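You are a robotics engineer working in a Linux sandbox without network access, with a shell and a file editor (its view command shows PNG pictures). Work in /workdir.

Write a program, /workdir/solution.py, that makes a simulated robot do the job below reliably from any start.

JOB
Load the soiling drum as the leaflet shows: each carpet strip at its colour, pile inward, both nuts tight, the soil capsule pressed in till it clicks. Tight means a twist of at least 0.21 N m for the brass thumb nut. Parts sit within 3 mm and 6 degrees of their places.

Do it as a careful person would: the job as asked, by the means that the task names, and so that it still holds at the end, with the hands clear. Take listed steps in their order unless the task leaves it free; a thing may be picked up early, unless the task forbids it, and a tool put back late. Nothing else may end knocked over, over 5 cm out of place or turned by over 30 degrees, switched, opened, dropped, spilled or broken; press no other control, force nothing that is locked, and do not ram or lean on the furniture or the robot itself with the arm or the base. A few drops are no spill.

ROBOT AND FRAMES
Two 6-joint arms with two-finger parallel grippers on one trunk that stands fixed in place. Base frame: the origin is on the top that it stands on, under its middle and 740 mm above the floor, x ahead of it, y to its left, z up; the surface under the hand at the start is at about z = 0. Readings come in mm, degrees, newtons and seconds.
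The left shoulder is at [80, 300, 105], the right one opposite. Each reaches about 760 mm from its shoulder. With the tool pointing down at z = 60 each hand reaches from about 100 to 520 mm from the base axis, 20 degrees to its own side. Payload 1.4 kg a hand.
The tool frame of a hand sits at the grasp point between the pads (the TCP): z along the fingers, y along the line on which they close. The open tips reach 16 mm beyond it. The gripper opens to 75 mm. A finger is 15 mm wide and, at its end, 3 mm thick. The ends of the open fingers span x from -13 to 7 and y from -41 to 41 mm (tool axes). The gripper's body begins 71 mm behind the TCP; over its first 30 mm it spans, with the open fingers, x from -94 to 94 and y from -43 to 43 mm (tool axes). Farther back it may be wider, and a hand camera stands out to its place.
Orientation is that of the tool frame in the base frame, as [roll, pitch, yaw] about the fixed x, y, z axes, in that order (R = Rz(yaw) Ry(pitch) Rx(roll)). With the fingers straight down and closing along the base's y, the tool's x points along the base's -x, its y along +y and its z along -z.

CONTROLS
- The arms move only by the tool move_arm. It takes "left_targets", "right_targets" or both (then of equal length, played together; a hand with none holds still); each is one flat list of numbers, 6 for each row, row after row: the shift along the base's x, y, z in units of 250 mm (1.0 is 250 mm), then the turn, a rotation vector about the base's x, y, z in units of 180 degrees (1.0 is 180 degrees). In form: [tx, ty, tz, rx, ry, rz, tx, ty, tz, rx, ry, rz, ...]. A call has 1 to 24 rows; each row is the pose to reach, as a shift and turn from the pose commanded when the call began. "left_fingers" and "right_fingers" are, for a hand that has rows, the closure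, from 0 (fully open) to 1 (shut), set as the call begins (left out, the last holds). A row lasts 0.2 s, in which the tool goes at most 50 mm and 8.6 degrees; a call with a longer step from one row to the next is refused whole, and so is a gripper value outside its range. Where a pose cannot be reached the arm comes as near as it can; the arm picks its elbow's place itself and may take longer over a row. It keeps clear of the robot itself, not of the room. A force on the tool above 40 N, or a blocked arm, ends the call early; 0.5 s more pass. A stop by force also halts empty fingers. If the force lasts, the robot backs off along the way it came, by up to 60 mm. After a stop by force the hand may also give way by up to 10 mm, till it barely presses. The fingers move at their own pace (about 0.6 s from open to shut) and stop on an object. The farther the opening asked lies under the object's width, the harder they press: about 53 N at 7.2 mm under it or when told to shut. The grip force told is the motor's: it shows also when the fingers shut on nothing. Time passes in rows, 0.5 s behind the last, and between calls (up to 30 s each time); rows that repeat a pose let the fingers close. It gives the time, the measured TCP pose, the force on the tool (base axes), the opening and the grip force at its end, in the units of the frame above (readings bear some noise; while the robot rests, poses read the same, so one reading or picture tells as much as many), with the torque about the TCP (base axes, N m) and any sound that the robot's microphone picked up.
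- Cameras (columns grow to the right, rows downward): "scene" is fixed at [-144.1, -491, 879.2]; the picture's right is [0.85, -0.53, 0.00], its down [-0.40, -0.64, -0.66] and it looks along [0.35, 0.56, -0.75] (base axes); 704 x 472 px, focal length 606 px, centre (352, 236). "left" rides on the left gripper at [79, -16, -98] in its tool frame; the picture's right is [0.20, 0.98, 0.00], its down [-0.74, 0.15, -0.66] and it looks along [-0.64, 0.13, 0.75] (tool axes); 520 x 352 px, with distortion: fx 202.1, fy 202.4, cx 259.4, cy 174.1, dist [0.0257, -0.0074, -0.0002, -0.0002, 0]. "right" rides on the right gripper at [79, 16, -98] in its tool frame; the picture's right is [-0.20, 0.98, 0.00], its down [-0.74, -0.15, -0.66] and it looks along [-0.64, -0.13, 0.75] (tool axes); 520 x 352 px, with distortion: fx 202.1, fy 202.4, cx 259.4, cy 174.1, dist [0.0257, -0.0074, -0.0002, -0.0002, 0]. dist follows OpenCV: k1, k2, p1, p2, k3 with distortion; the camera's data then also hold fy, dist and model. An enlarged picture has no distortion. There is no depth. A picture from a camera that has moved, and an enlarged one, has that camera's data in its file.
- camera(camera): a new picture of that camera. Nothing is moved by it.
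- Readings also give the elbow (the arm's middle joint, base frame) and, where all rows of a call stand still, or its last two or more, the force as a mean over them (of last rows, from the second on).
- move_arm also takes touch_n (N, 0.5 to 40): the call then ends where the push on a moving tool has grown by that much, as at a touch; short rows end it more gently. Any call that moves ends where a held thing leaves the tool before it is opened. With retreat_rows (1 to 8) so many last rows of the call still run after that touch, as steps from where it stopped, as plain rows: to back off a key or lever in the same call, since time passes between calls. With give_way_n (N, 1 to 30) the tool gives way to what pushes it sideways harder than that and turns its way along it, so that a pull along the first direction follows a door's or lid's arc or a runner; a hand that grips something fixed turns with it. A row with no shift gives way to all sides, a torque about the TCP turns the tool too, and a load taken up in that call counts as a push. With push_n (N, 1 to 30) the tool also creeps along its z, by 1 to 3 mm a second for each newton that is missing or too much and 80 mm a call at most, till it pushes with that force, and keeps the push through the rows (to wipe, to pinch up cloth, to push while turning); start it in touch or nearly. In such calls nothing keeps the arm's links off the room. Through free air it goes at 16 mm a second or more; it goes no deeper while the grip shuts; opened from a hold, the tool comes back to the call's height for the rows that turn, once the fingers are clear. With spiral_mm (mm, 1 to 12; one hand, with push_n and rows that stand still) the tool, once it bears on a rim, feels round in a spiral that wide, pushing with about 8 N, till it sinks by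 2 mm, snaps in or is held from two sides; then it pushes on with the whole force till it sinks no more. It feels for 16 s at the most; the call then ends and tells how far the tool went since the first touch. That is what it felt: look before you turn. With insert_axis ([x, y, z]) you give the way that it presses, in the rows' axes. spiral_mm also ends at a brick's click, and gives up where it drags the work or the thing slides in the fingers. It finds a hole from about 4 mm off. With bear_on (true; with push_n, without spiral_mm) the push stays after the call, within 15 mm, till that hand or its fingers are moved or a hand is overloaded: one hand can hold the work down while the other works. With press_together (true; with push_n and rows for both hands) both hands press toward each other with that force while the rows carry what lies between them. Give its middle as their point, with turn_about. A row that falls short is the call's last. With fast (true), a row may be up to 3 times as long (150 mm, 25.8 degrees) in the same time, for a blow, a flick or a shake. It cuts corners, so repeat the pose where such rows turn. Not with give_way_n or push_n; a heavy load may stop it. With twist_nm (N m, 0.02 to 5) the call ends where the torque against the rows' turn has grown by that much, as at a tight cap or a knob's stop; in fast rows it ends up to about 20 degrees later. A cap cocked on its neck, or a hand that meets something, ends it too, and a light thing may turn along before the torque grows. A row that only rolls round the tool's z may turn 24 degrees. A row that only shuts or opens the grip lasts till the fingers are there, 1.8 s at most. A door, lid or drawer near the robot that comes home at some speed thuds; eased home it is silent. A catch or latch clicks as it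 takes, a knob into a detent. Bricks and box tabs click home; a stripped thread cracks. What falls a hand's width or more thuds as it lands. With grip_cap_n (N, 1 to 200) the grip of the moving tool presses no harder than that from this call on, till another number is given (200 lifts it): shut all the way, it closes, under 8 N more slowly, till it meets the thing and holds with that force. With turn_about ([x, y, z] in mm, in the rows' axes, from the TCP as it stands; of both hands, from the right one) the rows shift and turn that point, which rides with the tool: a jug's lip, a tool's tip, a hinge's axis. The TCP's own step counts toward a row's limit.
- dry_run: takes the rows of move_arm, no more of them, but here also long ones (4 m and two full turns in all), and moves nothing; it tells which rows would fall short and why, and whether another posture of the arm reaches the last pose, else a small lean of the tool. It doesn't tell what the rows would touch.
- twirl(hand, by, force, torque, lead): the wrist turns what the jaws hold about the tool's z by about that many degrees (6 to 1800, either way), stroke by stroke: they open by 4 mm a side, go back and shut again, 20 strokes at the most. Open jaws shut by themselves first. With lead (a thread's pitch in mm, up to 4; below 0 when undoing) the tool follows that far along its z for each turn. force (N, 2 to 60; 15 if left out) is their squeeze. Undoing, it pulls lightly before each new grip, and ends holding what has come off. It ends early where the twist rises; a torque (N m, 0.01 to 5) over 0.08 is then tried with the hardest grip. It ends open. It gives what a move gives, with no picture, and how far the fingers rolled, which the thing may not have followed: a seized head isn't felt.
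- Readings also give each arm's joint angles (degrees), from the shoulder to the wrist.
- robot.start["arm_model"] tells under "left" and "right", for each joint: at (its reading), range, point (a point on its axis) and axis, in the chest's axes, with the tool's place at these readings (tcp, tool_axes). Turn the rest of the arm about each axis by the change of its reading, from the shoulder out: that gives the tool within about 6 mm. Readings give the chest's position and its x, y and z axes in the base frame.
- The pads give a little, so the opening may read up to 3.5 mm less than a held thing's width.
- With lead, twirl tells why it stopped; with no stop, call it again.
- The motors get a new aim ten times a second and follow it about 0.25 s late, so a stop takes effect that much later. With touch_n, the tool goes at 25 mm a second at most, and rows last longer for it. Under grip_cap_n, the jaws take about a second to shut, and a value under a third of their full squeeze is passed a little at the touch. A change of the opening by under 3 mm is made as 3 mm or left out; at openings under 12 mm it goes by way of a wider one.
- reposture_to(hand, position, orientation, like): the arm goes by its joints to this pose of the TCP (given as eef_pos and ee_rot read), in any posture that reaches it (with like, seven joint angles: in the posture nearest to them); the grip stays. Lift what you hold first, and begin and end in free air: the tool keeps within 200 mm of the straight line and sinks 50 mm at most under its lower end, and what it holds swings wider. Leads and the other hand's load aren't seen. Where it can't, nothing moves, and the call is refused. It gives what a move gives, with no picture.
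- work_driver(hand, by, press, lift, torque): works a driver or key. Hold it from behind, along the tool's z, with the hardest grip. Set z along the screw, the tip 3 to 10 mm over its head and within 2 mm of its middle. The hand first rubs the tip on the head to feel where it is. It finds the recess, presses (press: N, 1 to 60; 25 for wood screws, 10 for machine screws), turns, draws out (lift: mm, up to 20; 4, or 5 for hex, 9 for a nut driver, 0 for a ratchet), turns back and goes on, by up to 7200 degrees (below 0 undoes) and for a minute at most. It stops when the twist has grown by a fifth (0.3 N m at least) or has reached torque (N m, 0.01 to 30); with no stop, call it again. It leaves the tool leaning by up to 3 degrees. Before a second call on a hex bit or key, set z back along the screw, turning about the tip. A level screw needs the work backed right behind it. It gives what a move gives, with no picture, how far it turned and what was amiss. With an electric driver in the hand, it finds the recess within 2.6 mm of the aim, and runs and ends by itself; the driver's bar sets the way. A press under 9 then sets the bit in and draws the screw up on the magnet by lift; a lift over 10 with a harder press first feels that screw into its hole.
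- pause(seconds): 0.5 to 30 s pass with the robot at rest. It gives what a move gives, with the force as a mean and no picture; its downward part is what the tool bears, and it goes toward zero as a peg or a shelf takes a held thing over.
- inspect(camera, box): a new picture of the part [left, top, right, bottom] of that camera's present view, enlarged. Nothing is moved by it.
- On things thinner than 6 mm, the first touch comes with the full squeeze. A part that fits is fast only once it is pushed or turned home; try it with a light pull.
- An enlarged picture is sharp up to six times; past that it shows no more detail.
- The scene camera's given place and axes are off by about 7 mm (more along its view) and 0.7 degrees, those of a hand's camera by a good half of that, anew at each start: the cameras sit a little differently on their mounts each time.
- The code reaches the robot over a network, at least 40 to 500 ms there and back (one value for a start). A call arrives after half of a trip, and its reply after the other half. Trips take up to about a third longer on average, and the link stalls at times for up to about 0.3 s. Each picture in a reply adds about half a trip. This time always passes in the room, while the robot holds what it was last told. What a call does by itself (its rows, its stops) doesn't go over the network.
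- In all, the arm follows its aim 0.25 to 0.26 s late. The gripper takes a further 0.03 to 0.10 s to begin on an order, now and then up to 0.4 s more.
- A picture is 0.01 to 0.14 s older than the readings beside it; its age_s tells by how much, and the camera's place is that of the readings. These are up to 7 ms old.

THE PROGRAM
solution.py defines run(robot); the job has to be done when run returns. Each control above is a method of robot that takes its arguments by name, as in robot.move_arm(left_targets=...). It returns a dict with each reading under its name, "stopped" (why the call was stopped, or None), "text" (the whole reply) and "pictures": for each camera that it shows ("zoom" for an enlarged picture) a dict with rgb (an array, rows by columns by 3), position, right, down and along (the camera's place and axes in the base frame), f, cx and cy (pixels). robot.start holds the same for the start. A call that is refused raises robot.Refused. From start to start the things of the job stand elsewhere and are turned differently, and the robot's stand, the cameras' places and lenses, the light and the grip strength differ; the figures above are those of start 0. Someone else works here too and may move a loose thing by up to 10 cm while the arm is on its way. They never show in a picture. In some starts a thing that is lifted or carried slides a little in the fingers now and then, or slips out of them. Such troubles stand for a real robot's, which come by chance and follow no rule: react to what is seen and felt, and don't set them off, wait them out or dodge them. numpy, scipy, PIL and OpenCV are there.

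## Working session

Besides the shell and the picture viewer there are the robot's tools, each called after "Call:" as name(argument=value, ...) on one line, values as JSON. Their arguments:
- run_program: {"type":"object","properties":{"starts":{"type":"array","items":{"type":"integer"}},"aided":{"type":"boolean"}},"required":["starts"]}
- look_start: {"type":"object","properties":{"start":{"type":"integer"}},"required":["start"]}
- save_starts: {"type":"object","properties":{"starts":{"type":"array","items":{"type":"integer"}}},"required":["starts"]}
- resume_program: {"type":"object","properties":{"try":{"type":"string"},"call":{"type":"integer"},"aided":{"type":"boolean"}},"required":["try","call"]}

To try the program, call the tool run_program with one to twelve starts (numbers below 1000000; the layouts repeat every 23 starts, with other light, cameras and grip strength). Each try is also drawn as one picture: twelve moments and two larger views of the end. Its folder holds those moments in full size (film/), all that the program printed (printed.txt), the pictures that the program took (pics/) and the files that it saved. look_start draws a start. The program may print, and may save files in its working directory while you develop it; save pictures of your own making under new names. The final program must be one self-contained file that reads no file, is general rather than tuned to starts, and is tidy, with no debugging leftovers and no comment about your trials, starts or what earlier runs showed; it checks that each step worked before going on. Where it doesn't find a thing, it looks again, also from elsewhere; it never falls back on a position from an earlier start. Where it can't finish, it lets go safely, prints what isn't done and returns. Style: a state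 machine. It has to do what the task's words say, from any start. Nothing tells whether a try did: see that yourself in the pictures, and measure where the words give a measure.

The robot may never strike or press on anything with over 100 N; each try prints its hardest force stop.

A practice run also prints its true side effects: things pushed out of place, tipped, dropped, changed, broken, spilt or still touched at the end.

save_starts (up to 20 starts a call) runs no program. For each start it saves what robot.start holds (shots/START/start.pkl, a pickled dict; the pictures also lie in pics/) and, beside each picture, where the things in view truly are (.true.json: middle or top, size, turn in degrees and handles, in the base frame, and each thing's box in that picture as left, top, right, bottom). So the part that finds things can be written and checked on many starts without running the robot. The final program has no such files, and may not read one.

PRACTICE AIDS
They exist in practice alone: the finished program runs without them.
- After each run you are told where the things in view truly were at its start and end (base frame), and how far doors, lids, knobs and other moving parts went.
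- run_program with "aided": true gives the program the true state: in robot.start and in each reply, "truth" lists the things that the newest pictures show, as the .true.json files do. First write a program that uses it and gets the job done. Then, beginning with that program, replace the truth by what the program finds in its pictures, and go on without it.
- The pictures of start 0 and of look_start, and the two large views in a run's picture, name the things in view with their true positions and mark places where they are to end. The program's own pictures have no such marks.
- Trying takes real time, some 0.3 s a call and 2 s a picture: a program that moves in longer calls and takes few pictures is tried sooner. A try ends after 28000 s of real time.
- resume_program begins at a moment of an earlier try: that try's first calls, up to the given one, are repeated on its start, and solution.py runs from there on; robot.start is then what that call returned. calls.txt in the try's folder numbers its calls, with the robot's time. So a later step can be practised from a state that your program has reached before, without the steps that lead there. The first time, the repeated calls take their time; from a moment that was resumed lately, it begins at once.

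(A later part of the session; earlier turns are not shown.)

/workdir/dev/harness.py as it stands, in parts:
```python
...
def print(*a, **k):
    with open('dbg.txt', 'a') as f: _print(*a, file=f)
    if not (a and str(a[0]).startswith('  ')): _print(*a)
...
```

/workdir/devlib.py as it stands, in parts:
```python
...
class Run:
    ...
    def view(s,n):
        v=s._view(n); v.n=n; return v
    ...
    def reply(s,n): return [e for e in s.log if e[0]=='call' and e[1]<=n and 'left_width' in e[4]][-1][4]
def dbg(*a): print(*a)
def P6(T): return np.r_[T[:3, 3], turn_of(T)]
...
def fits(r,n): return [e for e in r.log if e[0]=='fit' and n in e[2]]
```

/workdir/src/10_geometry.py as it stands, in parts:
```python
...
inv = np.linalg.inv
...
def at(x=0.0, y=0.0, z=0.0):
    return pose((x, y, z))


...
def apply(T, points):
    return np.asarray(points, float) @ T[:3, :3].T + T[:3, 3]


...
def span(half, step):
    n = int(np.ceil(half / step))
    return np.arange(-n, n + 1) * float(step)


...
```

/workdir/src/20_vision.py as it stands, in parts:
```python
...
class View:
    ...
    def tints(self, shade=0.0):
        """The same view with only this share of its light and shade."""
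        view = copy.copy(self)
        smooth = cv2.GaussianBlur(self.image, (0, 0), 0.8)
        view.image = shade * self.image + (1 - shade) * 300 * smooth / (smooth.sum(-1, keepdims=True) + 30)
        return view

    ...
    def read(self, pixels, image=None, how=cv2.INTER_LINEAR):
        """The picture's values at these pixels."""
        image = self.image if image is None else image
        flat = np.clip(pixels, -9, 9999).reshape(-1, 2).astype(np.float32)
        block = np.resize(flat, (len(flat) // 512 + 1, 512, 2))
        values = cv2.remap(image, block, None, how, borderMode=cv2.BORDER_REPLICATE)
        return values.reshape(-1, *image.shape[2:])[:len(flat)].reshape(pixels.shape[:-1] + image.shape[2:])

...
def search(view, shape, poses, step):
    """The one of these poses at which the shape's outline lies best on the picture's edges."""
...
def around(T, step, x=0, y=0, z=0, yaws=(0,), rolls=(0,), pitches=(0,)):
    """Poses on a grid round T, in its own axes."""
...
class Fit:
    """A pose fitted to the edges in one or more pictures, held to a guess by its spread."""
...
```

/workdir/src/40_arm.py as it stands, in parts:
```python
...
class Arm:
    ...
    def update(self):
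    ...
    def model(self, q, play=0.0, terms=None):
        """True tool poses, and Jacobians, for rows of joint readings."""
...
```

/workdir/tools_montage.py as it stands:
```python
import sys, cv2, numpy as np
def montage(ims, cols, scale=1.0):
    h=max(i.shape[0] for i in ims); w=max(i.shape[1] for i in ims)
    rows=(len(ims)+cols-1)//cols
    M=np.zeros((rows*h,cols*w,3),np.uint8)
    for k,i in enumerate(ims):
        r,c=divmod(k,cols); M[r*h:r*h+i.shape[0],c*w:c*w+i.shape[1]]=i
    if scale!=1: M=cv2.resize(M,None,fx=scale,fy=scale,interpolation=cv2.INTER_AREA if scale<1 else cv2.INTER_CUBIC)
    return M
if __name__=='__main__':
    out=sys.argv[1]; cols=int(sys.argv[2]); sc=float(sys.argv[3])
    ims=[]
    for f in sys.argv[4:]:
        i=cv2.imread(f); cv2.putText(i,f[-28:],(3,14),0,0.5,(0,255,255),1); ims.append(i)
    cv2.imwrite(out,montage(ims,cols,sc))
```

View /workdir/v/a.png

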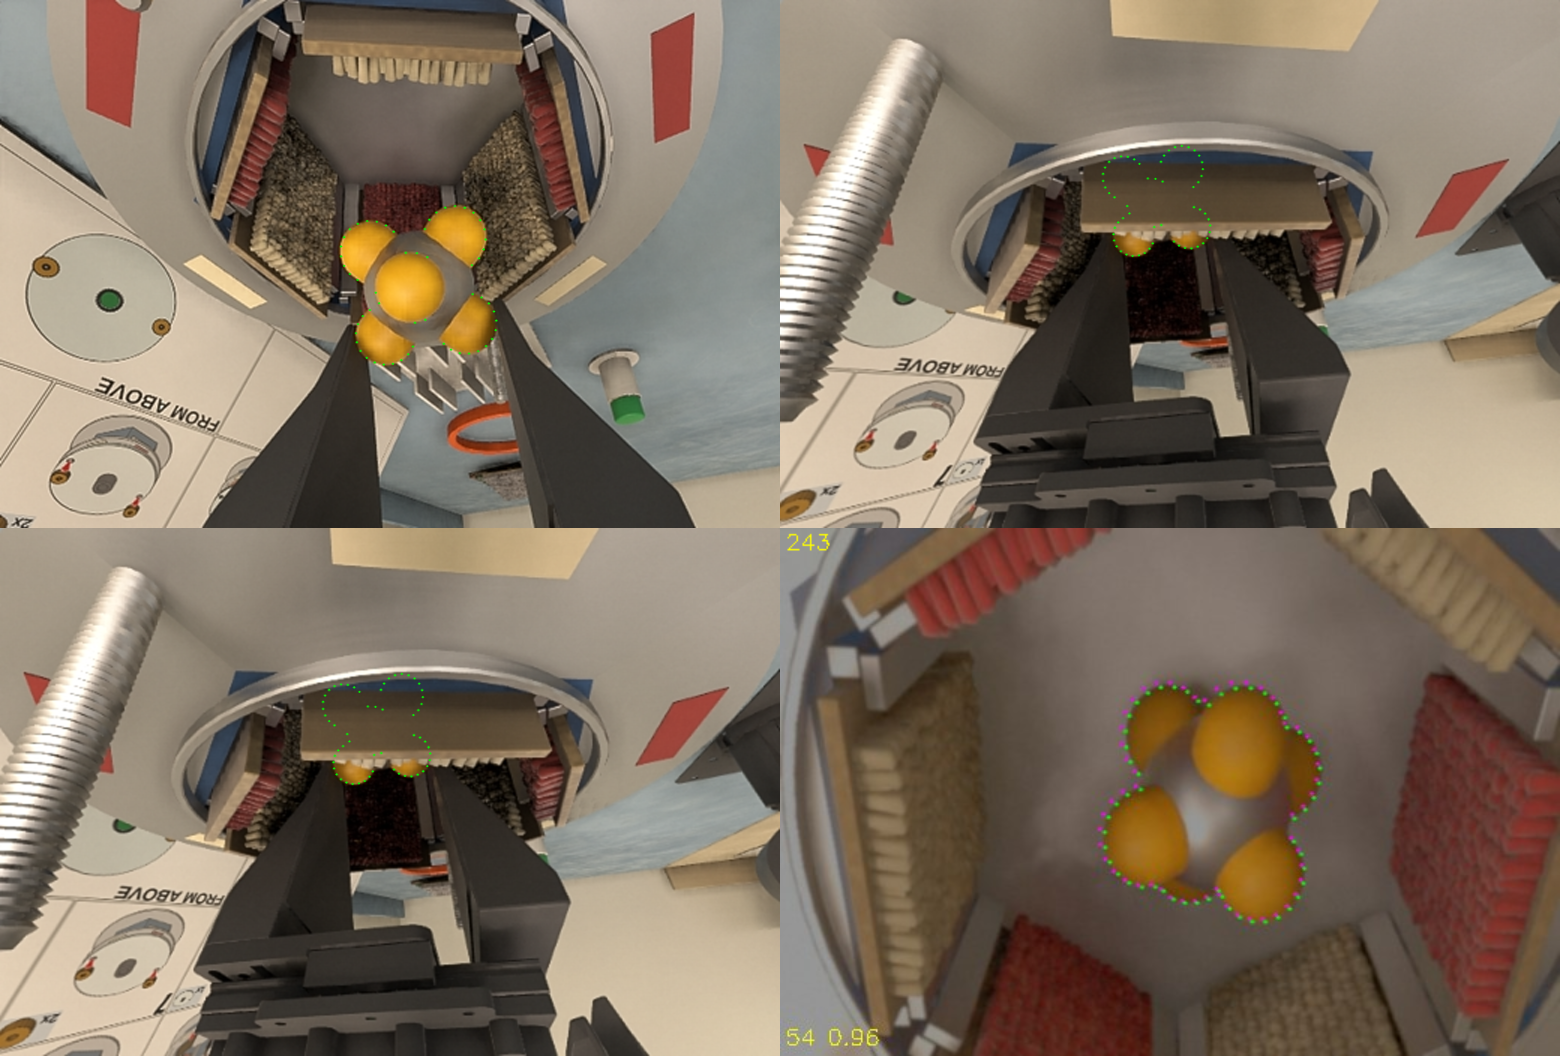

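```bash
cd /workdir && cat >> devlib.py <<'E'
class UPk(pickle.Unpickler):
    def persistent_load(s,i): return None if i=='robot' else globals()[i[2:]]
def load(r,pat,k=0):
    f=sorted(glob.glob(r.dir+'/state_'+pat))[k]; return UPk(open(f,'rb')).load()[0]
E
cat > v/play.py <<'E'
from devlib import *
for d in sorted(glob.glob('/workdir/runs/03[56]_*')):
    r=Run(os.path.basename(d)); j=load(r,'*',-1); b=j.bench
    print(os.path.basename(d),len(b.left.sightings),b.left.terms[22:],len(b.right.sightings),b.right.terms[22:])
r=Run('036_start138')
for e in r.log:
    if e[0]=='call' and 221<=e[1]<=238 and 'right_width' in e[4] and e[2]=='move_arm': print(e[1],e[4]['right_joint angles'])
E
python3 -c "exec(open('v/play.py').read())"
```

```text
035_start115 11 [-0.09  0.    0.09  0.07 -0.08 -0.02] 4 [-0.11  0.   -0.01 -0.01 -0.02  0.  ]
035_start116 11 [-0.1  -0.    0.01 -0.   -0.01 -0.  ] 4 [-0.1  -0.02  0.   -0.02  0.03 -0.01]
035_start117 11 [-0.12  0.    0.03  0.03 -0.04 -0.01] 4 [-0.08 -0.   -0.    0.01  0.05 -0.03]
035_start118 11 [-0.01 -0.01  0.01  0.02 -0.04  0.  ] 4 [-0.21  0.01  0.    0.03 -0.03  0.04]
035_start119 8 [-0.05 -0.01 -0.01 -0.02  0.03  0.  ] 4 [-0.05 -0.02 -0.02  0.03  0.05 -0.  ]
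035_start120 11 [-0.07  0.    0.01 -0.01  0.01 -0.02] 4 [-0.1  -0.03 -0.01 -0.02  0.03  0.01]
035_start121 11 [-0.05 -0.01 -0.    0.   -0.07 -0.04] 4 [-0.1   0.    0.04  0.04 -0.02 -0.01]
035_start122 11 [-0.1  -0.    0.01 -0.   -0.01 -0.02] 4 [-0.06 -0.05  0.02  0.01  0.08  0.02]
035_start123 12 [-0.02 -0.01 -0.02 -0.02  0.04 -0.  ] 4 [-0.11 -0.02  0.01  0.01 -0.01  0.  ]
035_start124 11 [-0.11 -0.02  0.01 -0.01 -0.02 -0.04] 4 [-0.11 -0.06 -0.05  0.06  0.03  0.03]
035_start130 11 [-0.04 -0.    0.    0.02 -0.02 -0.  ] 4 [-0.12  0.   -0.01  0.03  0.01 -0.01]
035_start133 11 [-0.09 -0.01 -0.01 -0.01 -0.03  0.01] 4 [-0.13 -0.    0.   -0.02 -0.02 -0.  ]
036_start134 11 [-0.04 -0.01 -0.01 -0.   -0.06 -0.03] 4 [-0.14 -0.01  0.03  0.02 -0.02  0.02]
036_start135 11 [-0.1  -0.01  0.01 -0.    0.02 -0.02] 4 [-0.06 -0.01  0.    0.03  0.03 -0.05]
036_start136 12 [-0.1   0.   -0.   -0.   -0.01 -0.01] 4 [-0.1  -0.    0.   -0.02  0.01 -0.01]
036_start137 11 [-0.05  0.    0.02 -0.01 -0.01 -0.03] 4 [-0.12  0.   -0.    0.02 -0.02 -0.01]
036_start138 11 [-0.08  0.   -0.01  0.   -0.01 -0.01] 4 [-0.1   0.    0.07  0.05  0.01 -0.02]
036_start139 11 [-0.12 -0.02 -0.01 -0.01  0.   -0.  ] 4 [-0.09 -0.    0.01  0.01  0.01 -0.03]
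036_start140 11 [-0.07 -0.01 -0.01 -0.02  0.02 -0.01] 4 [-0.01  0.   -0.   -0.01 -0.03 -0.03]
036_start141 11 [-0.11 -0.01 -0.    0.01 -0.03  0.01] 4 [-0.17 -0.01  0.08 -0.01 -0.    0.03]
036_start142 11 [-0.08  0.01  0.03  0.02  0.02  0.02] 4 [-0.06  0.   -0.03  0.01  0.01 -0.03]
036_start143 11 [-0.07 -0.01 -0.01  0.   -0.02  0.03] 4 [-0.13  0.   -0.   -0.01 -0.04 -0.01]
036_start144 11 [-0.07  0.02  0.02  0.02 -0.03 -0.02] 4 [ 0.03 -0.   -0.01  0.02 -0.07 -0.04]
036_start145 11 [-0.03  0.02  0.01 -0.01  0.02 -0.03] 4 [-0.09 -0.    0.02 -0.01  0.05 -0.02]
221 [29.1, -39.5, 0.0, 144.3, 58.9, 69.6, -57.4]
222 [28.0, -35.3, 0.0, 116.0, 83.3, 69.5, -58.5]
223 [61.8, 38.7, 0.0, 38.4, 74.7, 84.5, -10.8]
224 [61.7, 34.9, 0.0, 53.1, 65.1, 84.5, -10.8]
227 [61.2, 33.0, 0.0, 61.1, 57.9, 83.6, -11.7]
228 [61.0, 32.8, 0.0, 61.1, 57.6, 83.2, -12.5]
229 [61.1, 32.7, 0.0, 74.5, 44.4, 83.4, -12.5]
232 [61.2, 32.9, 0.0, 76.7, 42.0, 83.4, -12.4]
233 [61.2, 33.4, 0.0, 76.5, 42.0, 83.4, -12.4]
234 [61.3, 33.5, 0.0, 76.3, 42.0, 83.4, -12.3]
235 [61.3, 33.5, 0.0, 76.3, 42.0, 83.4, -12.4]
236 [61.2, 34.0, 0.0, 75.6, 42.4, 83.7, -12.4]
237 [61.3, 34.0, 0.0, 75.3, 43.0, 83.7, -12.4]
238 [61.3, 33.0, 0.0, 65.4, 52.8, 83.6, -12.5]
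```

```bash
cd /workdir && cat > v/t138b.py <<'E'
from devlib import *
r=Run('036_start138')
job=load(r,'0221*'); arm=job.bench.right; print(arm.terms)
for n in range(222,239):
    job.bench.reply=r.reply(n); arm.update()
    T=arm.model(arm.q[None],arm.play)[0][0]; T0=arm.model(arm.q[None])[0][0]
    print(n,arm.q,arm.play,T[:3,3],T0[:3,3],arm.reading[:3,3])
E
python3 -c "exec(open('v/t138b.py').read())"; grep -A8 "^.*\b23[2-6]\b" runs/036_start138/calls.txt | head -20
```

```text
[ 0.6   0.56  1.7   2.85  0.02 -2.44 23.04 -6.61  6.76 -0.52 -0.03  0.22  0.64  0.4   0.03  0.09 -0.24 -0.21  0.02 -0.06 -0.   -0.05 -0.1   0.    0.07  0.05  0.01 -0.02]
222 [ 28.1  -35.35 115.95  83.36  69.57 -58.44] [-1.    1.   -1.    1.   -0.76 -1.  ] [ 185.11 -223.92  173.62] [ 185.27 -224.12  173.32] [ 176.5 -212.   179.6]
223 [ 61.86  38.68  38.37  74.82  84.57 -10.78] [ 1.  1. -1. -1.  1.  1.] [294.39 114.74 178.61] [293.47 114.8  178.23] [282.5 131.6 192. ]
224 [ 61.71  34.96  52.97  65.19  84.53 -10.86] [-0.01 -1.    1.   -1.    0.69  0.47] [292.95 110.9  141.96] [292.96 110.94 142.27] [282.9 129.8 156.2]
225 [ 61.71  34.96  52.97  65.19  84.53 -10.86] [-0.01 -1.    1.   -1.    0.69  0.47] [292.95 110.9  141.96] [292.96 110.94 142.27] [282.9 129.8 156.2]
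226 [ 61.71  34.96  52.97  65.19  84.53 -10.86] [-0.01 -1.    1.   -1.    0.69  0.47] [292.95 110.9  141.96] [292.96 110.94 142.27] [282.9 129.8 156.2]
227 [ 61.23  33.03  61.03  57.99  83.69 -11.71] [-1. -1.  1. -1. -1. -1.] [295.07 111.92 121.39] [295.86 111.6  121.71] [286.4 131.4 136.3]
228 [ 60.95  32.85  61.    57.68  83.21 -12.5 ] [-1.   -1.    0.75 -1.   -1.   -1.  ] [297.06 112.67 123.37] [297.82 112.29 123.59] [288.4 131.9 138.4]
229 [ 61.12  32.68  74.52  44.38  83.46 -12.44] [ 0.14 -1.    1.   -1.    0.67 -0.63] [297.23 111.86  65.01] [297.19 112.04  65.32] [288.9 134.4  80.2]
230 [ 61.12  32.68  74.52  44.38  83.46 -12.44] [ 0.14 -1.    1.   -1.    0.67 -0.63] [297.23 111.86  65.01] [297.19 112.04  65.32] [288.9 134.4  80.2]
231 [ 61.12  32.68  74.52  44.38  83.46 -12.44] [ 0.14 -1.    1.   -1.    0.67 -0.63] [297.23 111.86  65.01] [297.19 112.04  65.32] [288.9 134.4  80.2]
232 [ 61.17  32.95  76.62  42.03  83.38 -12.41] [ 0.43  0.79  1.   -1.    0.16 -0.38] [296.74 111.64  53.92] [296.5  111.94  54.27] [288.4 134.8  69.1]
233 [ 61.27  33.38  76.44  42.06  83.49 -12.36] [ 1.    1.   -0.19 -0.8   0.89 -0.04] [297.03 112.23  51.86] [296.19 112.43  51.78] [288.1 135.4  66.5]
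234 [ 61.34  33.49  76.17  42.03  83.44 -12.35] [ 1.    1.   -1.   -1.    0.53 -0.03] [297.1  114.05  52.79] [296.11 113.96  52.39] [288.  136.9  67.2]
235 [ 61.31  33.49  76.15  42.05  83.42 -12.38] [ 0.81  1.   -1.   -0.83  0.44 -0.2 ] [297.14 114.01  52.88] [296.31 113.87  52.49] [288.2 136.8  67.3]
236 [ 61.29  34.04  75.58  42.41  83.79 -12.27] [ 0.65  1.   -1.    1.    1.    0.57] [298.24 113.83  51.13] [297.67 113.94  50.82] [289.6 136.9  65.5]
237 [ 61.34  34.04  75.08  43.14  83.66 -12.43] [ 0.96  1.   -1.    1.    0.16 -0.51] [297.6  113.48  53.11] [296.83 113.71  52.8 ] [288.7 136.6  67.4]
238 [ 61.32  33.08  65.24  52.9   83.68 -12.41] [ 0.83 -1.   -1.    1.    0.3  -0.39] [298.85 116.12 104.01] [298.19 116.35 103.64] [289.1 136.9 118.7]
156 233.3 s move_arm
157 234.5 s move_arm
158 236.1 s move_arm
159 237.1 s move_arm
160 238.1 s move_arm
161 239.8 s move_arm
162 241.2 s move_arm
163 242.6 s move_arm
164 245.7 s move_arm
165 247.1 s move_arm
166 247.2 s inspect
--
232 338.4 s move_arm
233 339.4 s move_arm
234 340.4 s move_arm
235 341.4 s move_arm
236 342.4 s move_arm
237 344.0 s move_arm
238 345.4 s move_arm
239 346.8 s move_arm
```

```bash
cd /workdir && grep -h "s\] drum " runs/03[56]_*/dbg.txt | awk '{s=$(NF-1); if (s<0.52) print}' | cut -c1-120; echo; cat v/sm.py
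```

```text
  [222 317s] drum right [-1.83 -2.74 -0.74 -0.16  0.18 -0.03] 101 0.5 0.17
  [548 833s] drum left [-0.68 -0.16 -0.63  0.13 -0.01 -0.11] 217 0.49 0.17
  [482 772s] drum left [ 0.28  0.9  -0.27  0.03  0.14  0.19] 142 0.46 0.18
  [222 395s] drum right [-0.94 -0.71 -0.02 -0.08 -0.05 -0.02] 110 0.5 0.14
  [452 819s] drum left [-0.04  0.5   0.05  0.09 -0.06 -0.12] 148 0.49 0.18
  [531 1004s] drum left [-0.4  -0.1  -0.17 -0.15 -0.09  0.01] 223 0.5 0.17
  [250 376s] drum right [-3.25  0.49  0.12 -0.22  0.05  0.37] 76 0.41 0.25
  [376 544s] drum left [-0.91 -0.25 -0.03  0.08  0.08 -0.07] 162 0.44 0.2
  [465 741s] drum left [ 0.03 -0.78  0.12 -0.38 -0.03 -0.11] 168 0.46 0.2
  [545 823s] drum left [ 0.43  1.09  0.18  0.1  -0.17 -0.19] 140 0.42 0.21
  [629 1003s] drum left [-0.52 -0.81 -0.54  0.19  0.09 -0.16] 140 0.41 0.2
  [633 1007s] drum left [ 0.64  0.58 -0.21 -0.21 -0.15  0.03] 194 0.44 0.19
  [646 1028s] drum left [-0.5  -0.25  0.11  0.13 -0.07 -0.21] 208 0.47 0.18
  [669 1056s] drum left [ 0.06 -0.3  -0.25 -0.09 -0.1  -0.05] 205 0.48 0.19
  [682 1071s] drum left [ 0.23 -0.3   0.    0.02 -0.16  0.02] 198 0.48 0.16
  [701 1094s] drum left [-0.16  0.38  0.37  0.06  0.28  0.05] 207 0.48 0.16
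  [390 517s] drum left [ 0.51  0.67 -0.29  0.13  0.    0.26] 188 0.51 0.19
  [498 701s] drum left [-0.15 -0.39 -0.25 -0.06  0.04 -0.08] 127 0.42 0.19
  [570 848s] drum left [ 0.13  0.22 -0.19  0.34 -0.24  0.02] 154 0.48 0.17
  [574 852s] drum left [ 0.78  0.21 -0.12 -0.22 -0.14 -0.07] 216 0.49 0.19
  [424 657s] drum left [-0.03 -0.34  0.16 -0.3   0.06 -0.05] 186 0.51 0.17
  [460 697s] drum left [-0.15  0.22  0.39  0.11 -0.02  0.08] 146 0.46 0.18
  [539 858s] drum left [-0.81 -0.91 -0.4   0.08 -0.12 -0.23] 164 0.5 0.18
  [543 862s] drum left [ 0.01  0.65 -0.29 -0.22 -0.21 -0.16] 214 0.48 0.17
  [556 884s] drum left [-0.01 -1.02  0.04 -0.06 -0.07 -0.15] 216 0.49 0.17
  [357 486s] drum left [-0.35 -0.01  0.25  0.09  0.04  0.13] 181 0.5 0.2
  [472 677s] drum left [-0.28  0.67  0.44  0.42  0.12 -0.55] 119 0.45 0.18
  [545 828s] drum left [ 0.44  0.01 -0.39  0.09 -0.29 -0.12] 135 0.48 0.18
  [549 832s] drum left [-0.55  0.17 -0.34 -0.26  0.07 -0.11] 220 0.5 0.18
  [526 770s] drum left [ 0.27  0.19  0.49 -0.05  0.19  0.59] 161 0.49 0.2
  [540 783s] drum left [-0.57  0.73  0.07  0.5   0.17 -0.59] 127 0.47 0.19
  [614 940s] drum left [ 0.15 -0.36 -0.46  0.03 -0.33  0.27] 112 0.39 0.19
  [346 548s] drum left [ 0.27  0.05  0.02  0.24 -0.03 -0.28] 176 0.48 0.24
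  [360 564s] drum left [-0.28  0.42 -0.11  0.24 -0.   -0.33] 161 0.44 0.21
  [436 730s] drum left [ 0.12 -0.37  0.03 -0.18 -0.05  0.48] 154 0.42 0.21
  [457 757s] drum left [-1.18  0.09 -0.16  0.77  0.34  0.28] 121 0.45 0.21
  [472 775s] drum left [ 0.33  0.92  0.18  0.2   0.21 -0.48] 117 0.42 0.21
  [552 946s] drum left [-0.66  0.11 -0.49  0.3  -0.07  0.03] 121 0.43 0.22
  [556 951s] drum left [-0.04  0.54 -0.74 -0.08  0.02  0.07] 209 0.47 0.18
  [569 973s] drum left [ 0.61 -0.59 -0.12 -0.07 -0.26 -0.26] 203 0.46 0.18
  [593 1004s] drum left [-0.69  0.25  0.63  0.38 -0.01  0.3 ] 198 0.5 0.21
  [631 1051s] drum left [-1.57  1.26 -0.19  0.69  0.16  0.05] 205 0.49 0.18
  [381 529s] drum left [ 0.33  0.31 -0.04  0.3  -0.01 -0.22] 173 0.48 0.24
  [394 542s] drum left [-0.2  -0.07  0.01  0.07 -0.11 -0.05] 153 0.42 0.23
  [474 699s] drum left [-0.49  0.13  0.09  0.03  0.1  -0.07] 151 0.41 0.22
  [516 750s] drum left [-0.47 -0.41 -0.12 -0.37  0.12 -0.32] 138 0.44 0.19
  [447 693s] drum left [ 0.55  0.53  0.23 -0.3   0.04  0.05] 177 0.48 0.18
  [484 719s] drum left [-0.87 -0.33  0.16 -0.16 -0.11 -0.04] 164 0.48 0.21
  [498 733s] drum left [-1.52 -2.23  2.   -1.1   1.19  0.64] 143 0.44 0.2
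  [572 889s] drum left [ 1.32  2.22 -2.19  1.39 -0.83 -0.13] 162 0.49 0.19
  [554 901s] drum left [-0.31 -0.57 -0.36  0.18 -0.14  0.31] 142 0.49 0.18
  [558 905s] drum left [ 0.79 -0.07 -0.45 -0.17 -0.39 -0.03] 218 0.5 0.17
  [393 602s] drum left [-0.59  0.31 -0.23  0.13 -0.07  0.1 ] 183 0.5 0.18
  [501 807s] drum left [-0.35  0.78  0.37  0.41  0.06 -0.59] 133 0.48 0.18
  [575 971s] drum left [-0.08 -0.46 -0.44  0.07 -0.16  0.17] 129 0.46 0.19
  [579 975s] drum left [-0.67  0.71 -0.73 -0.22  0.06 -0.13] 206 0.46 0.17
  [401 591s] drum left [-0.15  0.56 -0.57  0.1  -0.01  0.34] 178 0.49 0.19
  [507 789s] drum left [-0.65 -0.81 -0.05 -0.31  0.09  0.06] 160 0.5 0.18
  [578 944s] drum left [ 0.08  0.22 -0.13  0.32 -0.06 -0.19] 162 0.49 0.18
  [593 967s] drum left [-0.22 -0.39 -0.14 -0.15 -0.09 -0.21] 227 0.51 0.16
  [348 477s] drum left [-0.05  0.18 -0.46 -0.03  0.07  0.09] 179 0.49 0.19
  [455 660s] drum left [ 0.05  0.45  0.15  0.28  0.08 -0.75] 129 0.47 0.18
  [523 804s] drum left [-0.5  -1.04 -0.47 -0.08 -0.04  0.81] 131 0.44 0.19
  [527 807s] drum left [ 0.06  0.41 -0.08 -0.14 -0.03  0.  ] 198 0.45 0.17
  [539 826s] drum left [-0.31 -0.29 -0.25  0.19 -0.13  0.05] 214 0.49 0.17
  [230 336s] drum right [-4.08 -2.25 -0.94 -0.25  0.03  0.06] 95 0.47 0.16
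  [231 336s] drum right [-4.1  -2.28 -0.97 -0.27  0.05  0.06] 98 0.48 0.16
  [466 691s] drum left [-1.18 -0.19  0.82 -0.25  0.38  0.66] 134 0.47 0.2
  [480 705s] drum left [-0.26  0.47  0.19  0.63  0.24 -0.37] 113 0.43 0.2
  [554 853s] drum left [ 0.68  0.45 -0.56  0.24 -0.26  0.12] 122 0.45 0.2
  [572 878s] drum left [ 0.02  0.03 -0.42 -0.01  0.09 -0.04] 224 0.51 0.16
  [596 905s] drum left [-0.29 -0.51 -0.5  -0.01 -0.09  0.01] 203 0.5 0.18
  [609 919s] drum left [-0.13  0.3   0.4   0.08 -0.06  0.02] 205 0.51 0.19
  [226 344s] drum right [-0.8  -0.77 -0.48  0.04  0.    0.02] 115 0.51 0.13
  [345 506s] drum left [ 0.75 -0.32 -0.28 -0.1  -0.03  0.06] 175 0.48 0.2
  [423 674s] drum left [-0.06 -0.67  0.1  -0.3  -0.06 -0.12] 178 0.49 0.19
  [459 716s] drum left [-0.42 -0.38  0.09 -0.44  0.4   0.19] 144 0.46 0.18
  [530 867s] drum left [ 0.52  0.4  -0.52  0.53 -0.49 -0.35] 152 0.45 0.17
  [534 871s] drum left [ 0.25  1.07 -0.1   0.05 -0.02  0.07] 204 0.46 0.18
  [547 891s] drum left [-0.6  -1.56 -0.32 -0.49 -0.01 -0.23] 212 0.48 0.18
  [569 918s] drum left [ 0.52  0.48 -0.57  0.06  0.    0.24] 211 0.5 0.18
  [380 518s] drum left [ 0.12  0.5   0.12  0.11 -0.03  0.19] 186 0.51 0.19
  [467 702s] drum left [ 0.17 -0.1  -0.08 -0.39  0.06 -0.26] 186 0.51 0.17
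  [503 740s] drum left [ 0.21  0.34  0.11 -0.09 -0.05 -0.03] 154 0.47 0.19
  [594 926s] drum left [ 0.17  0.13 -0.25  0.26  0.    0.03] 163 0.48 0.18
  [598 930s] drum left [ 0.99  0.26 -0.03 -0.12 -0.18 -0.09] 207 0.47 0.18
  [611 950s] drum left [-0.41 -0.12 -0.14 -0.2   0.01 -0.05] 221 0.5 0.17
  [452 753s] drum left [-0.12  0.57  0.27  0.44  0.16  0.88] 147 0.48 0.2
  [466 769s] drum left [-0.64  0.22  0.3   0.16  0.21 -0.35] 110 0.4 0.2
  [541 934s] drum left [-0.36 -0.07  0.12  0.32  0.07 -0.58] 120 0.43 0.21
  [545 938s] drum left [-0.65  0.01 -0.49 -0.2   0.15  0.02] 223 0.5 0.17
  [558 960s] drum left [ 0.35 -0.56  0.33  0.16 -0.11 -0.05] 226 0.51 0.18
  [581 990s] drum left [ 0.4   0.62  0.28  0.08 -0.17  0.31] 199 0.49 0.21
  [594 1006s] drum left [-0.36 -0.48 -0.22  0.05 -0.02 -0.25] 212 0.51 0.18
  [615 1033s] drum left [-0.49 -0.04 -0.18 -0.06  0.05  0.05] 209 0.51 0.17
  [464 696s] drum left [ 0.1  -0.38 -0.06 -0.19  0.11 -0.2 ] 159 0.5 0.18
  [543 860s] drum left [ 0.59  0.04 -0.7  -0.27 -0.29 -0.32] 221 0.5 0.16
  [345 480s] drum left [ 0.63  0.47 -0.23 -0.03 -0.17  0.27] 165 0.45 0.22
  [420 634s] drum left [ 0.28 -0.3  -0.06 -0.19 -0.1  -0.04] 167 0.46 0.2
  [452 668s] drum left [-0.09  0.3  -0.31 -0.36  0.16  0.5 ] 142 0.46 0.18
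  [523 817s] drum left [-0.35 -0.57 -0.09  0.2  -0.09 -0.06] 159 0.49 0.18
  [527 821s] drum left [-0.16  0.14  0.18 -0.14 -0.02 -0.  ] 196 0.44 0.19
  [539 840s] drum left [-0.2  -0.73  0.08 -0.11  0.03 -0.14] 198 0.45 0.19
  [221 341s] drum right [ 0.39  1.01  0.02 -0.09  0.12 -0.  ] 97 0.48 0.15
  [447 703s] drum left [-1.08 -0.75  0.22 -0.05  0.09 -0.11] 159 0.47 0.19
  [518 862s] drum left [-0.07 -0.37  0.01  0.2  -0.22 -0.24] 148 0.44 0.2
  [522 866s] drum left [-0.46  0.83 -0.28 -0.11  0.08  0.03] 211 0.47 0.18
  [534 886s] drum left [-1.06 -1.69 -0.18 -0.18 -0.03 -0.32] 220 0.49 0.18

from devlib import *
import re,devlib
from multiprocessing import Pool
data=[]
for d in sorted(glob.glob('runs/035_*')+glob.glob('runs/027_*')):
    r=Run(d[5:]); cur=''
    for l in open(d+'/dbg.txt'):
        m=re.search(r'== (\w+) (.*)',l)
        if m: cur=m[2]
        m=re.search(r'\[(\d+) \d+s\] held',l)
        if m and 'strip' in cur and int(m[1]) in r.meta:
            n=int(m[1]); data.append((r.view(n),fits(r,n)[0][3],d[5:],n))
print(len(data))
def plain(eye):
    o=strip_edge_shape(eye).copy(); o[:,9:]=0; return o
def search2(sights,poses,step):
    return poses[sum(scores(v,s,poses,step) for v,s in sights).argmax()]
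src=source(); i=src.index('def search('); j=src.index('def around(')
exec(src[i:j].replace('def search(','def scores(').replace('return poses[np.concatenate(scores).argmax()]','return np.concatenate(scores)'))
def one(a):
    k,mode=a
    v,g,d,n=data[k]; t=v.tints()
    poses=around(g,1.5,0,6,9,rolls=span(12,1),pitches=span(2,1))
    m=copy.copy(t); m.image=t.image*0.7+v.image*0.5
    q=copy.copy(t); q.image=t.image*0.4+v.image*0.8
    S={'m':[(m,strip_edge_shape)],'q':[(q,strip_edge_shape)],'v':[(v,strip_edge_shape)],'t':[(t,strip_edge_shape)],'b':[(t,strip_edge_shape),(v,plain)],'w':[(t,strip_edge_shape),(v,strip_edge_shape)],'p':[(v,plain)]}[mode]
    st=search2(S,poses,1.0)
    f=Fit(S,g,(0.5,2,3,4,1.5,.5),(2,1,.5),st,4)
    return np.r_[apply(inv(g)@f.T,(0,0,-86))+(0,0,86),P6(inv(g)@f.T)[3],f.share]
if __name__=='__main__':
  R={}
  for mode in 'mqv':
    with Pool(2) as p: o=np.array(p.map(one,[(k,mode) for k in range(len(data))]))
    R[mode]=o
    print(mode,np.median(o,0),np.std(o,0))
    for k in range(len(o)):
        if abs(o[k,1])>4.5 or abs(o[k,3])>3 or abs(o[k,0])>3 or o[k,2]<-4: print('    ',data[k][2:],o[k])
```

```bash
cd /workdir && for d in runs/03[56]_*; do grep -v "stopped\|every row\|would fall\|stops so far" $d/dbg.txt | sed -n '/== find cream strip 1/,/== find tumbler/p' | grep "held \[" | sed "s|^|${d:5:3}_${d:14}|"; done | cut -c1-130 | python3 -c "
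import sys,re,numpy as np
np.set_printoptions(precision=2,suppress=True,linewidth=150)
R=[]
for l in sys.stdin:
    v=[float(x) for x in re.findall(r'-?\d+\.?\d*',l.split('held')[1])]
    R.append(v)
    if abs(v[2])>2.5 or abs(v[3])>2 or abs(v[7])>3.5 or v[9]<.6: print(l.rstrip())
R=np.array(R); print(len(R),R.mean(0),R.std(0))
"
```

```text
035_115  [83 129s] held [-0.04  1.29  3.12 -1.07  0.52 -0.02] [ -0.82  -0.32 -82.86] 0.86 9.6
035_115  [134 199s] held [-0.11  1.18  3.14 -0.28  0.22  0.01] [ -0.45   0.76 -82.85] 0.79 9.6
035_115  [160 233s] held [-0.1  -0.62  2.11 -0.87  0.89 -0.03] [ -1.44  -1.93 -83.87] 0.39 9.6
035_115  [186 271s] held [-0.32 -1.09 -0.14  0.15  0.41 -0.05] [ -0.93  -0.87 -86.13] 0.42 9.6
035_116  [115 190s] held [ 0.23  0.49 -1.57 -2.76  1.76 -0.35] [ -2.43  -3.65 -87.43] 0.61 9.7
035_116  [167 270s] held [-0.51 -0.6  -2.32 -0.67  1.28 -0.06] [ -2.44  -1.6  -88.29] 0.42 9.7
035_116  [194 314s] held [-0.29  0.26 -3.25 -1.27  1.34 -0.03] [ -2.3   -1.65 -89.21] 0.44 9.7
035_117  [59 114s] held [ 0.21  1.28  3.34 -1.2   0.65  0.07] [ -0.76  -0.52 -82.63] 0.71 9.5
035_117  [85 160s] held [ 0.2   1.28  3.7  -0.18  0.56  0.08] [ -0.64   1.01 -82.3 ] 0.75 9.5
035_117  [108 202s] held [ 0.37 -0.1   1.66 -1.52  1.05 -0.3 ] [ -1.21  -2.38 -84.29] 0.59 9.5
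035_117  [132 243s] held [-0.06  0.54  2.84 -0.96  0.52 -0.03] [ -0.84  -0.91 -83.14] 0.73 9.5
035_117  [158 287s] held [-0.23 -1.    1.47 -1.11  0.6  -0.04] [ -1.13  -2.67 -84.51] 0.44 9.5
035_118  [62 103s] held [0.19 0.98 3.62 0.06 0.9  0.08] [ -1.16   1.06 -82.37] 0.55 9.5
035_118  [111 178s] held [ 0.76  0.68  0.05 -1.14  1.55 -0.54] [ -1.58  -1.02 -85.9 ] 0.58 9.5
035_118  [139 217s] held [ 0.02  0.57  3.42  0.2   0.79 -0.05] [ -1.16   0.87 -82.57] 0.62 9.5
035_118  [163 252s] held [-0.21 -0.44  1.12 -0.8   1.04  0.05] [ -1.77  -1.63 -84.86] 0.41 9.5
035_118  [189 292s] held [-0.15 -0.79  2.26 -1.13  0.28 -0.07] [ -0.57  -2.49 -83.72] 0.36 9.5
035_119  [59 114s] held [-0.19  1.03  2.9  -0.71 -0.17 -0.04] [  0.07  -0.04 -83.09] 0.7 9.6
035_120  [60 94s] held [-0.11  1.42  4.78 -0.59  0.38 -0.01] [ -0.68   0.54 -81.21] 0.68 9.6
035_120  [162 234s] held [-0.17 -0.71  1.96 -0.54  0.94  0.04] [ -1.57  -1.53 -84.02] 0.39 9.6
035_120  [188 273s] held [-0.43 -1.45  1.07 -0.36  0.52  0.14] [ -1.21  -1.99 -84.92] 0.38 9.6
035_121  [59 99s] held [-0.07  1.68  3.65 -1.49  0.65 -0.02] [ -1.05  -0.56 -82.31] 0.86 9.5
035_121  [139 216s] held [-0.04  1.06  3.47 -1.05  0.41  0.  ] [ -0.65  -0.52 -82.51] 0.84 9.5
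035_121  [163 251s] held [-0.11 -0.42  0.07 -0.72  0.44  0.05] [ -0.77  -1.5  -85.92] 0.44 9.5
035_121  [188 290s] held [-0.06 -0.35  1.44 -0.25  0.33  0.08] [ -0.57  -0.72 -84.56] 0.47 9.5
035_122  [61 97s] held [ 0.05  1.69  3.56 -0.41  0.51  0.08] [ -0.71   1.07 -82.43] 0.79 9.8
035_122  [87 134s] held [0.08 0.6  3.76 0.13 0.67 0.04] [ -0.92   0.79 -82.23] 0.68 9.8
035_122  [142 208s] held [-0.17  1.64  5.27 -0.72  0.08 -0.02] [ -0.29   0.55 -80.73] 0.77 9.4
035_122  [167 242s] held [-0.3  -1.13  3.19 -0.55  0.46 -0.06] [ -1.    -1.97 -82.8 ] 0.38 9.8
035_122  [192 279s] held [-0.54 -1.78  0.69  0.23  0.83  0.18] [ -1.78  -1.45 -85.3 ] 0.38 9.4
035_123  [61 98s] held [0.32 0.87 2.37 0.65 1.08 0.08] [ -1.3    1.85 -83.61] 0.59 9.7
035_123  [115 174s] held [ 0.12  1.15 -6.27 -5.58  0.31 -0.19] [ -0.37  -7.22 -91.86] 0.5 9.7
035_123  [128 189s] held [ 0.61 -0.49  1.01 -1.49  0.82 -0.37] [ -0.63  -2.72 -84.95] 0.56 9.5
035_123  [182 262s] held [-0.45 -1.71 -0.31  0.28  0.53  0.04] [ -1.26  -1.28 -86.3 ] 0.42 9.7
035_123  [211 304s] held [-0.13  2.15  1.64 10.12  0.85  0.04] [ -1.41  17.26 -83.01] 0.31 9.5
035_124  [62 109s] held [ 0.29  1.35  3.83 -0.91  1.23  0.11] [ -1.55  -0.02 -82.14] 0.73 9.7
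035_124  [114 192s] held [ 0.22  0.65 -0.57 -2.45  1.87 -0.22] [ -2.59  -3.02 -86.45] 0.58 9.7
035_124  [166 272s] held [ 0.75 -0.49  0.72 -6.53 -2.25 -0.17] [  4.1  -10.28 -84.65] 0.3 9.7
035_124  [203 339s] held [ 0.33  1.22 -1.17 -1.62  1.38 -0.14] [ -1.74  -1.22 -87.11] 0.56 9.7
035_130  [58 91s] held [-0.16  1.59  3.51 -1.66  0.6   0.  ] [ -1.06  -0.9  -82.45] 0.71 9.6
035_130  [84 129s] held [0.2  0.93 2.97 0.3  0.99 0.05] [ -1.29   1.37 -83.01] 0.7 9.6
035_130  [163 236s] held [-0.22 -0.83 -0.02  0.23  0.92  0.07] [ -1.6   -0.48 -86.01] 0.39 9.6
035_130  [196 286s] held [-0.41 -1.05 -0.15  0.44  0.53 -0.01] [ -1.21  -0.4  -86.14] 0.45 9.6
035_133  [58 97s] held [-0.03  1.65  2.78 -0.79  0.27  0.05] [ -0.44   0.46 -83.21] 0.75 9.4
035_133  [110 173s] held [ 0.66 -0.31  1.91 -0.35  1.05 -0.41] [ -0.91  -0.83 -84.07] 0.59 9.4
035_133  [163 249s] held [-0.15 -0.68  1.41  0.27  0.78 -0.07] [ -1.32  -0.28 -84.58] 0.39 9.8
035_133  [189 289s] held [-0.04 -0.19  0.24 -0.21  0.41 -0.08] [ -0.65  -0.5  -85.76] 0.38 9.4
036_134  [62 104s] held [ 0.13  0.04  3.85 -0.29  0.82  0.01] [ -1.1   -0.39 -82.14] 0.73 9.6
036_134  [89 146s] held [ 0.23  1.01  4.75 -0.68  0.82  0.08] [ -1.    -0.01 -81.23] 0.86 9.6
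036_134  [140 221s] held [ 0.28  1.15  3.11 -0.16  1.1   0.07] [ -1.37   0.91 -82.88] 0.77 9.6
036_134  [167 260s] held [-0.06 -0.78  2.86 -0.69  1.14 -0.05] [ -1.77  -1.82 -83.12] 0.44 9.6
036_134  [192 299s] held [-0.05 -0.85  3.06 -1.19  0.53  0.03] [ -0.84  -2.63 -82.92] 0.33 9.6
036_135  [57 101s] held [ 0.14  1.33  2.75 -0.66  0.72  0.08] [ -0.94   0.35 -83.24] 0.79 9.6
036_135  [84 145s] held [ 0.2   0.98  3.05 -0.36  0.07  0.07] [  0.1    0.45 -82.95] 0.86 9.6
036_135  [136 224s] held [0.32 0.74 3.31 0.67 0.86 0.04] [ -0.96   1.75 -82.67] 0.79 9.6
036_135  [163 265s] held [-0.05 -0.15  2.8  -0.19  0.84  0.01] [ -1.32  -0.43 -83.19] 0.58 9.6
036_135  [189 308s] held [ 0.47  0.01  0.32 -0.74  0.44 -0.28] [ -0.19  -1.1  -85.67] 0.56 9.2
036_136  [57 99s] held [-0.05  1.04  4.14 -0.77 -0.08 -0.03] [  0.07  -0.12 -81.85] 0.79 9.5
036_136  [84 141s] held [ 0.12  1.84  3.43 -0.38  0.7   0.07] [ -0.93   1.27 -82.56] 0.82 9.7
036_136  [109 179s] held [ 0.45  0.39 -3.71 -1.54  0.51 -0.02] [ -0.31  -1.92 -89.67] 0.52 9.3
036_136  [137 220s] held [ 0.16  0.26  3.75 -1.3   0.3   0.07] [ -0.28  -1.69 -82.22] 0.73 9.5
036_136  [163 258s] held [-0.32 -0.19 -5.6  -4.97 -0.2   0.17] [ -0.    -7.64 -91.27] 0.52 9.5
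036_136  [176 274s] held [-0.09 -0.9   3.22 -0.97  0.16 -0.03] [ -0.34  -2.36 -82.76] 0.48 9.5
036_137  [139 205s] held [-0.03  0.5   3.11 -0.68  0.84 -0.01] [ -1.29  -0.52 -82.87] 0.68 9.6
036_137  [165 240s] held [-0.08 -0.64  1.13 -1.95  0.27  0.04] [ -0.48  -3.57 -84.82] 0.32 9.5
036_137  [192 279s] held [-0.01 -0.27  1.08 -0.91 -0.25 -0.1 ] [  0.37  -1.64 -84.91] 0.35 9.5
036_138  [60 98s] held [ 0.17  0.9   3.89 -0.16  0.68  0.06] [ -0.85   0.66 -82.1 ] 0.61 9.7
036_138  [87 137s] held [ 0.    0.97  2.81 -0.51  0.72  0.01] [ -1.08   0.2  -83.18] 0.79 9.7
036_138  [113 174s] held [ 0.57  0.55  1.29 -1.33  1.4  -0.36] [ -1.53  -1.43 -84.66] 0.45 9.4
036_138  [141 212s] held [-0.11  1.2   3.6   0.12  0.59 -0.03] [ -0.99   1.38 -82.4 ] 0.7 9.7
036_138  [167 247s] held [-0.14 -0.95  2.27 -1.2   0.82 -0.02] [ -1.37  -2.76 -83.7 ] 0.41 9.7
036_138  [193 286s] held [-0.34 -1.34 -0.16  0.46  0.46 -0.01] [ -1.04  -0.65 -86.16] 0.36 9.7
036_139  [58 96s] held [ 0.23  0.64  3.74 -0.2   0.74  0.07] [ -0.88   0.34 -82.25] 0.84 9.6
036_139  [111 174s] held [ 0.42 -0.3   3.2  -0.82  1.17 -0.24] [ -1.34  -1.53 -82.77] 0.67 9.6
036_139  [137 210s] held [ 0.09  0.93  3.36 -0.12  0.81 -0.01] [ -1.13   0.74 -82.63] 0.84 9.6
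036_139  [163 247s] held [-0.21 -0.59  2.58 -0.83  0.81  0.11] [ -1.42  -1.83 -83.41] 0.52 9.7
036_139  [190 288s] held [-0.45 -1.99  0.45  0.    0.55  0.09] [ -1.27  -1.99 -85.55] 0.39 9.6
036_140  [58 100s] held [ 0.1   1.7   4.68 -0.84  0.31  0.02] [ -0.37   0.44 -81.31] 0.77 9.5
036_140  [85 140s] held [ 0.13  1.98  3.12 -0.42  0.7   0.07] [ -0.92   1.36 -82.87] 0.79 9.5
036_140  [137 216s] held [0.1  0.49 2.74 0.04 0.34 0.05] [ -0.42   0.55 -83.26] 0.71 9.5
036_140  [163 254s] held [-0.15 -0.63  1.27 -1.13  0.46  0.09] [ -0.84  -2.33 -84.71] 0.48 9.5
036_140  [190 295s] held [ 0.5  -0.48  3.44 -1.08  0.51 -0.16] [ -0.27  -2.09 -82.54] 0.58 9.5
036_141  [167 247s] held [-0.09 -0.33  0.58 -1.25  0.93  0.01] [ -1.49  -2.21 -85.38] 0.5 9.5
036_141  [193 286s] held [-0.33 -0.74 -0.08 -0.32  0.37  0.05] [ -0.89  -1.23 -86.08] 0.45 9.5
036_142  [62 110s] held [-0.02  0.95  4.84 -0.42  0.1  -0.02] [ -0.17   0.32 -81.16] 0.64 9.5
036_142  [87 152s] held [ 0.13  0.62  2.95 -0.53  0.41  0.03] [ -0.49  -0.17 -83.04] 0.86 9.5
036_142  [113 193s] held [ 0.42 -0.36  2.71 -1.18  0.7  -0.32] [ -0.63  -2.13 -83.26] 0.61 9.5
036_142  [142 237s] held [ 0.02  0.58  5.36  0.26 -0.23  0.  ] [  0.37   0.97 -80.64] 0.62 9.5
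036_142  [168 277s] held [-0.09 -0.84  3.9  -0.63  0.7   0.15] [ -1.14  -1.79 -82.09] 0.39 9.5
036_142  [195 322s] held [ 0.57 -0.73  4.06 -1.54  0.58 -0.17] [ -0.3   -3.03 -81.9 ] 0.53 9.5
036_143  [113 178s] held [ 0.05 -1.22  5.84  0.99  0.69 -0.01] [ -0.98   0.27 -80.14] 0.61 9.7
036_143  [165 253s] held [-0.08 -0.55  1.54 -0.57  0.53  0.06] [ -0.87  -1.41 -84.45] 0.48 9.7
036_144  [58 95s] held [ 0.08  1.47  3.84 -0.2   0.35  0.03] [ -0.44   1.17 -82.16] 0.64 9.6
036_144  [84 133s] held [0.11 0.89 3.02 0.03 0.47 0.06] [ -0.6    0.93 -82.98] 0.68 9.6
036_144  [160 240s] held [-0.14 -0.35  0.07 -0.56  0.84  0.02] [ -1.4   -1.19 -85.92] 0.48 9.6
036_144  [185 278s] held [-0.42 -0.97  0.68  0.29  0.49  0.24] [ -1.16  -0.54 -85.32] 0.39 9.6
036_145  [132 213s] held [ 0.13  0.45  3.21  0.8   0.92 -0.  ] [ -1.26   1.65 -82.77] 0.7 9.6
036_145  [158 251s] held [-0.3  -0.87  0.82 -0.84  0.64  0.07] [ -1.25  -2.13 -85.17] 0.5 9.6
036_145  [185 292s] held [ 0.59 -0.24  0.81 -2.14  0.   -0.16] [  0.59  -3.45 -85.13] 0.58 9.6
143 [  0.1    0.3    1.83  -0.62   0.71  -0.04  -0.96  -0.62 -84.14   0.62   9.57] [0.29 0.91 1.9  1.32 0.49 0.15 0.73 2.27 1.87 0.15 0.1 ]
```

```bash
cd /workdir && cat > v/sm.py <<'E'
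from devlib import *
import re,devlib
from multiprocessing import Pool
data=[]
for d in sorted(glob.glob('runs/035_*')+glob.glob('runs/036_*')):
    r=Run(d[5:]); cur=''
    for l in open(d+'/dbg.txt'):
        m=re.search(r'== (\w+) (.*)',l)
        if m: cur=m[2]
        m=re.search(r'\[(\d+) \d+s\] held \[',l)
        if m and 'strip' in cur and int(m[1]) in r.meta:
            n=int(m[1]); data.append((r.view(n),fits(r,n)[0][3],d[5:],n))
print(len(data))
def one(k):
    v,g,d,n=data[k]; v=v.tints(0.4)
    out=[]
    for reach,turn in (((0,3,4.5),3),((0,6,9),12)):
        poses=around(g@at(z=1.5),1.5,*reach,rolls=span(turn,1),pitches=span(2,1))
        st=search(v,strip_edge_shape,poses,1.0)
        f=Fit([(v,strip_edge_shape)],g,(0.5,2,3,4,1.5,.5),(2,1,.5),st,4)
        out.append(np.r_[apply(inv(g)@f.T,(0,0,-86))+(0,0,86),P6(inv(g)@f.T)[3],f.share])
    return out
if __name__=='__main__':
    with Pool(2) as p: o=np.array(p.map(one,range(len(data))))
    print(np.median(o,0),np.std(o,0),sep='\n')
    for k in range(len(o)):
        if abs(o[k,:,1]).max()>4 or abs(o[k,:,3]).max()>3 or o[k,:,2].min()<-3 or abs(o[k,0]-o[k,1])[:3].max()>1.5: print('    ',data[k][2:],o[k,0],o[k,1])
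E
python3 -c "exec(open('v/sm.py').read())"
```

```text
143
[[-1.04 -0.58  2.15 -0.63  0.67]
 [-1.06 -0.58  2.18 -0.6   0.65]]
[[0.59 1.29 1.63 0.59 0.14]
 [0.59 1.3  1.68 0.58 0.15]]
     ('035_start116', 194) [-2.29 -1.43 -2.58 -1.81  0.61] [-2.31 -1.54 -3.01 -1.29  0.44]
     ('036_start136', 109) [-0.31 -1.92 -3.67 -1.54  0.52] [-0.31 -1.92 -3.67 -1.54  0.52]
```

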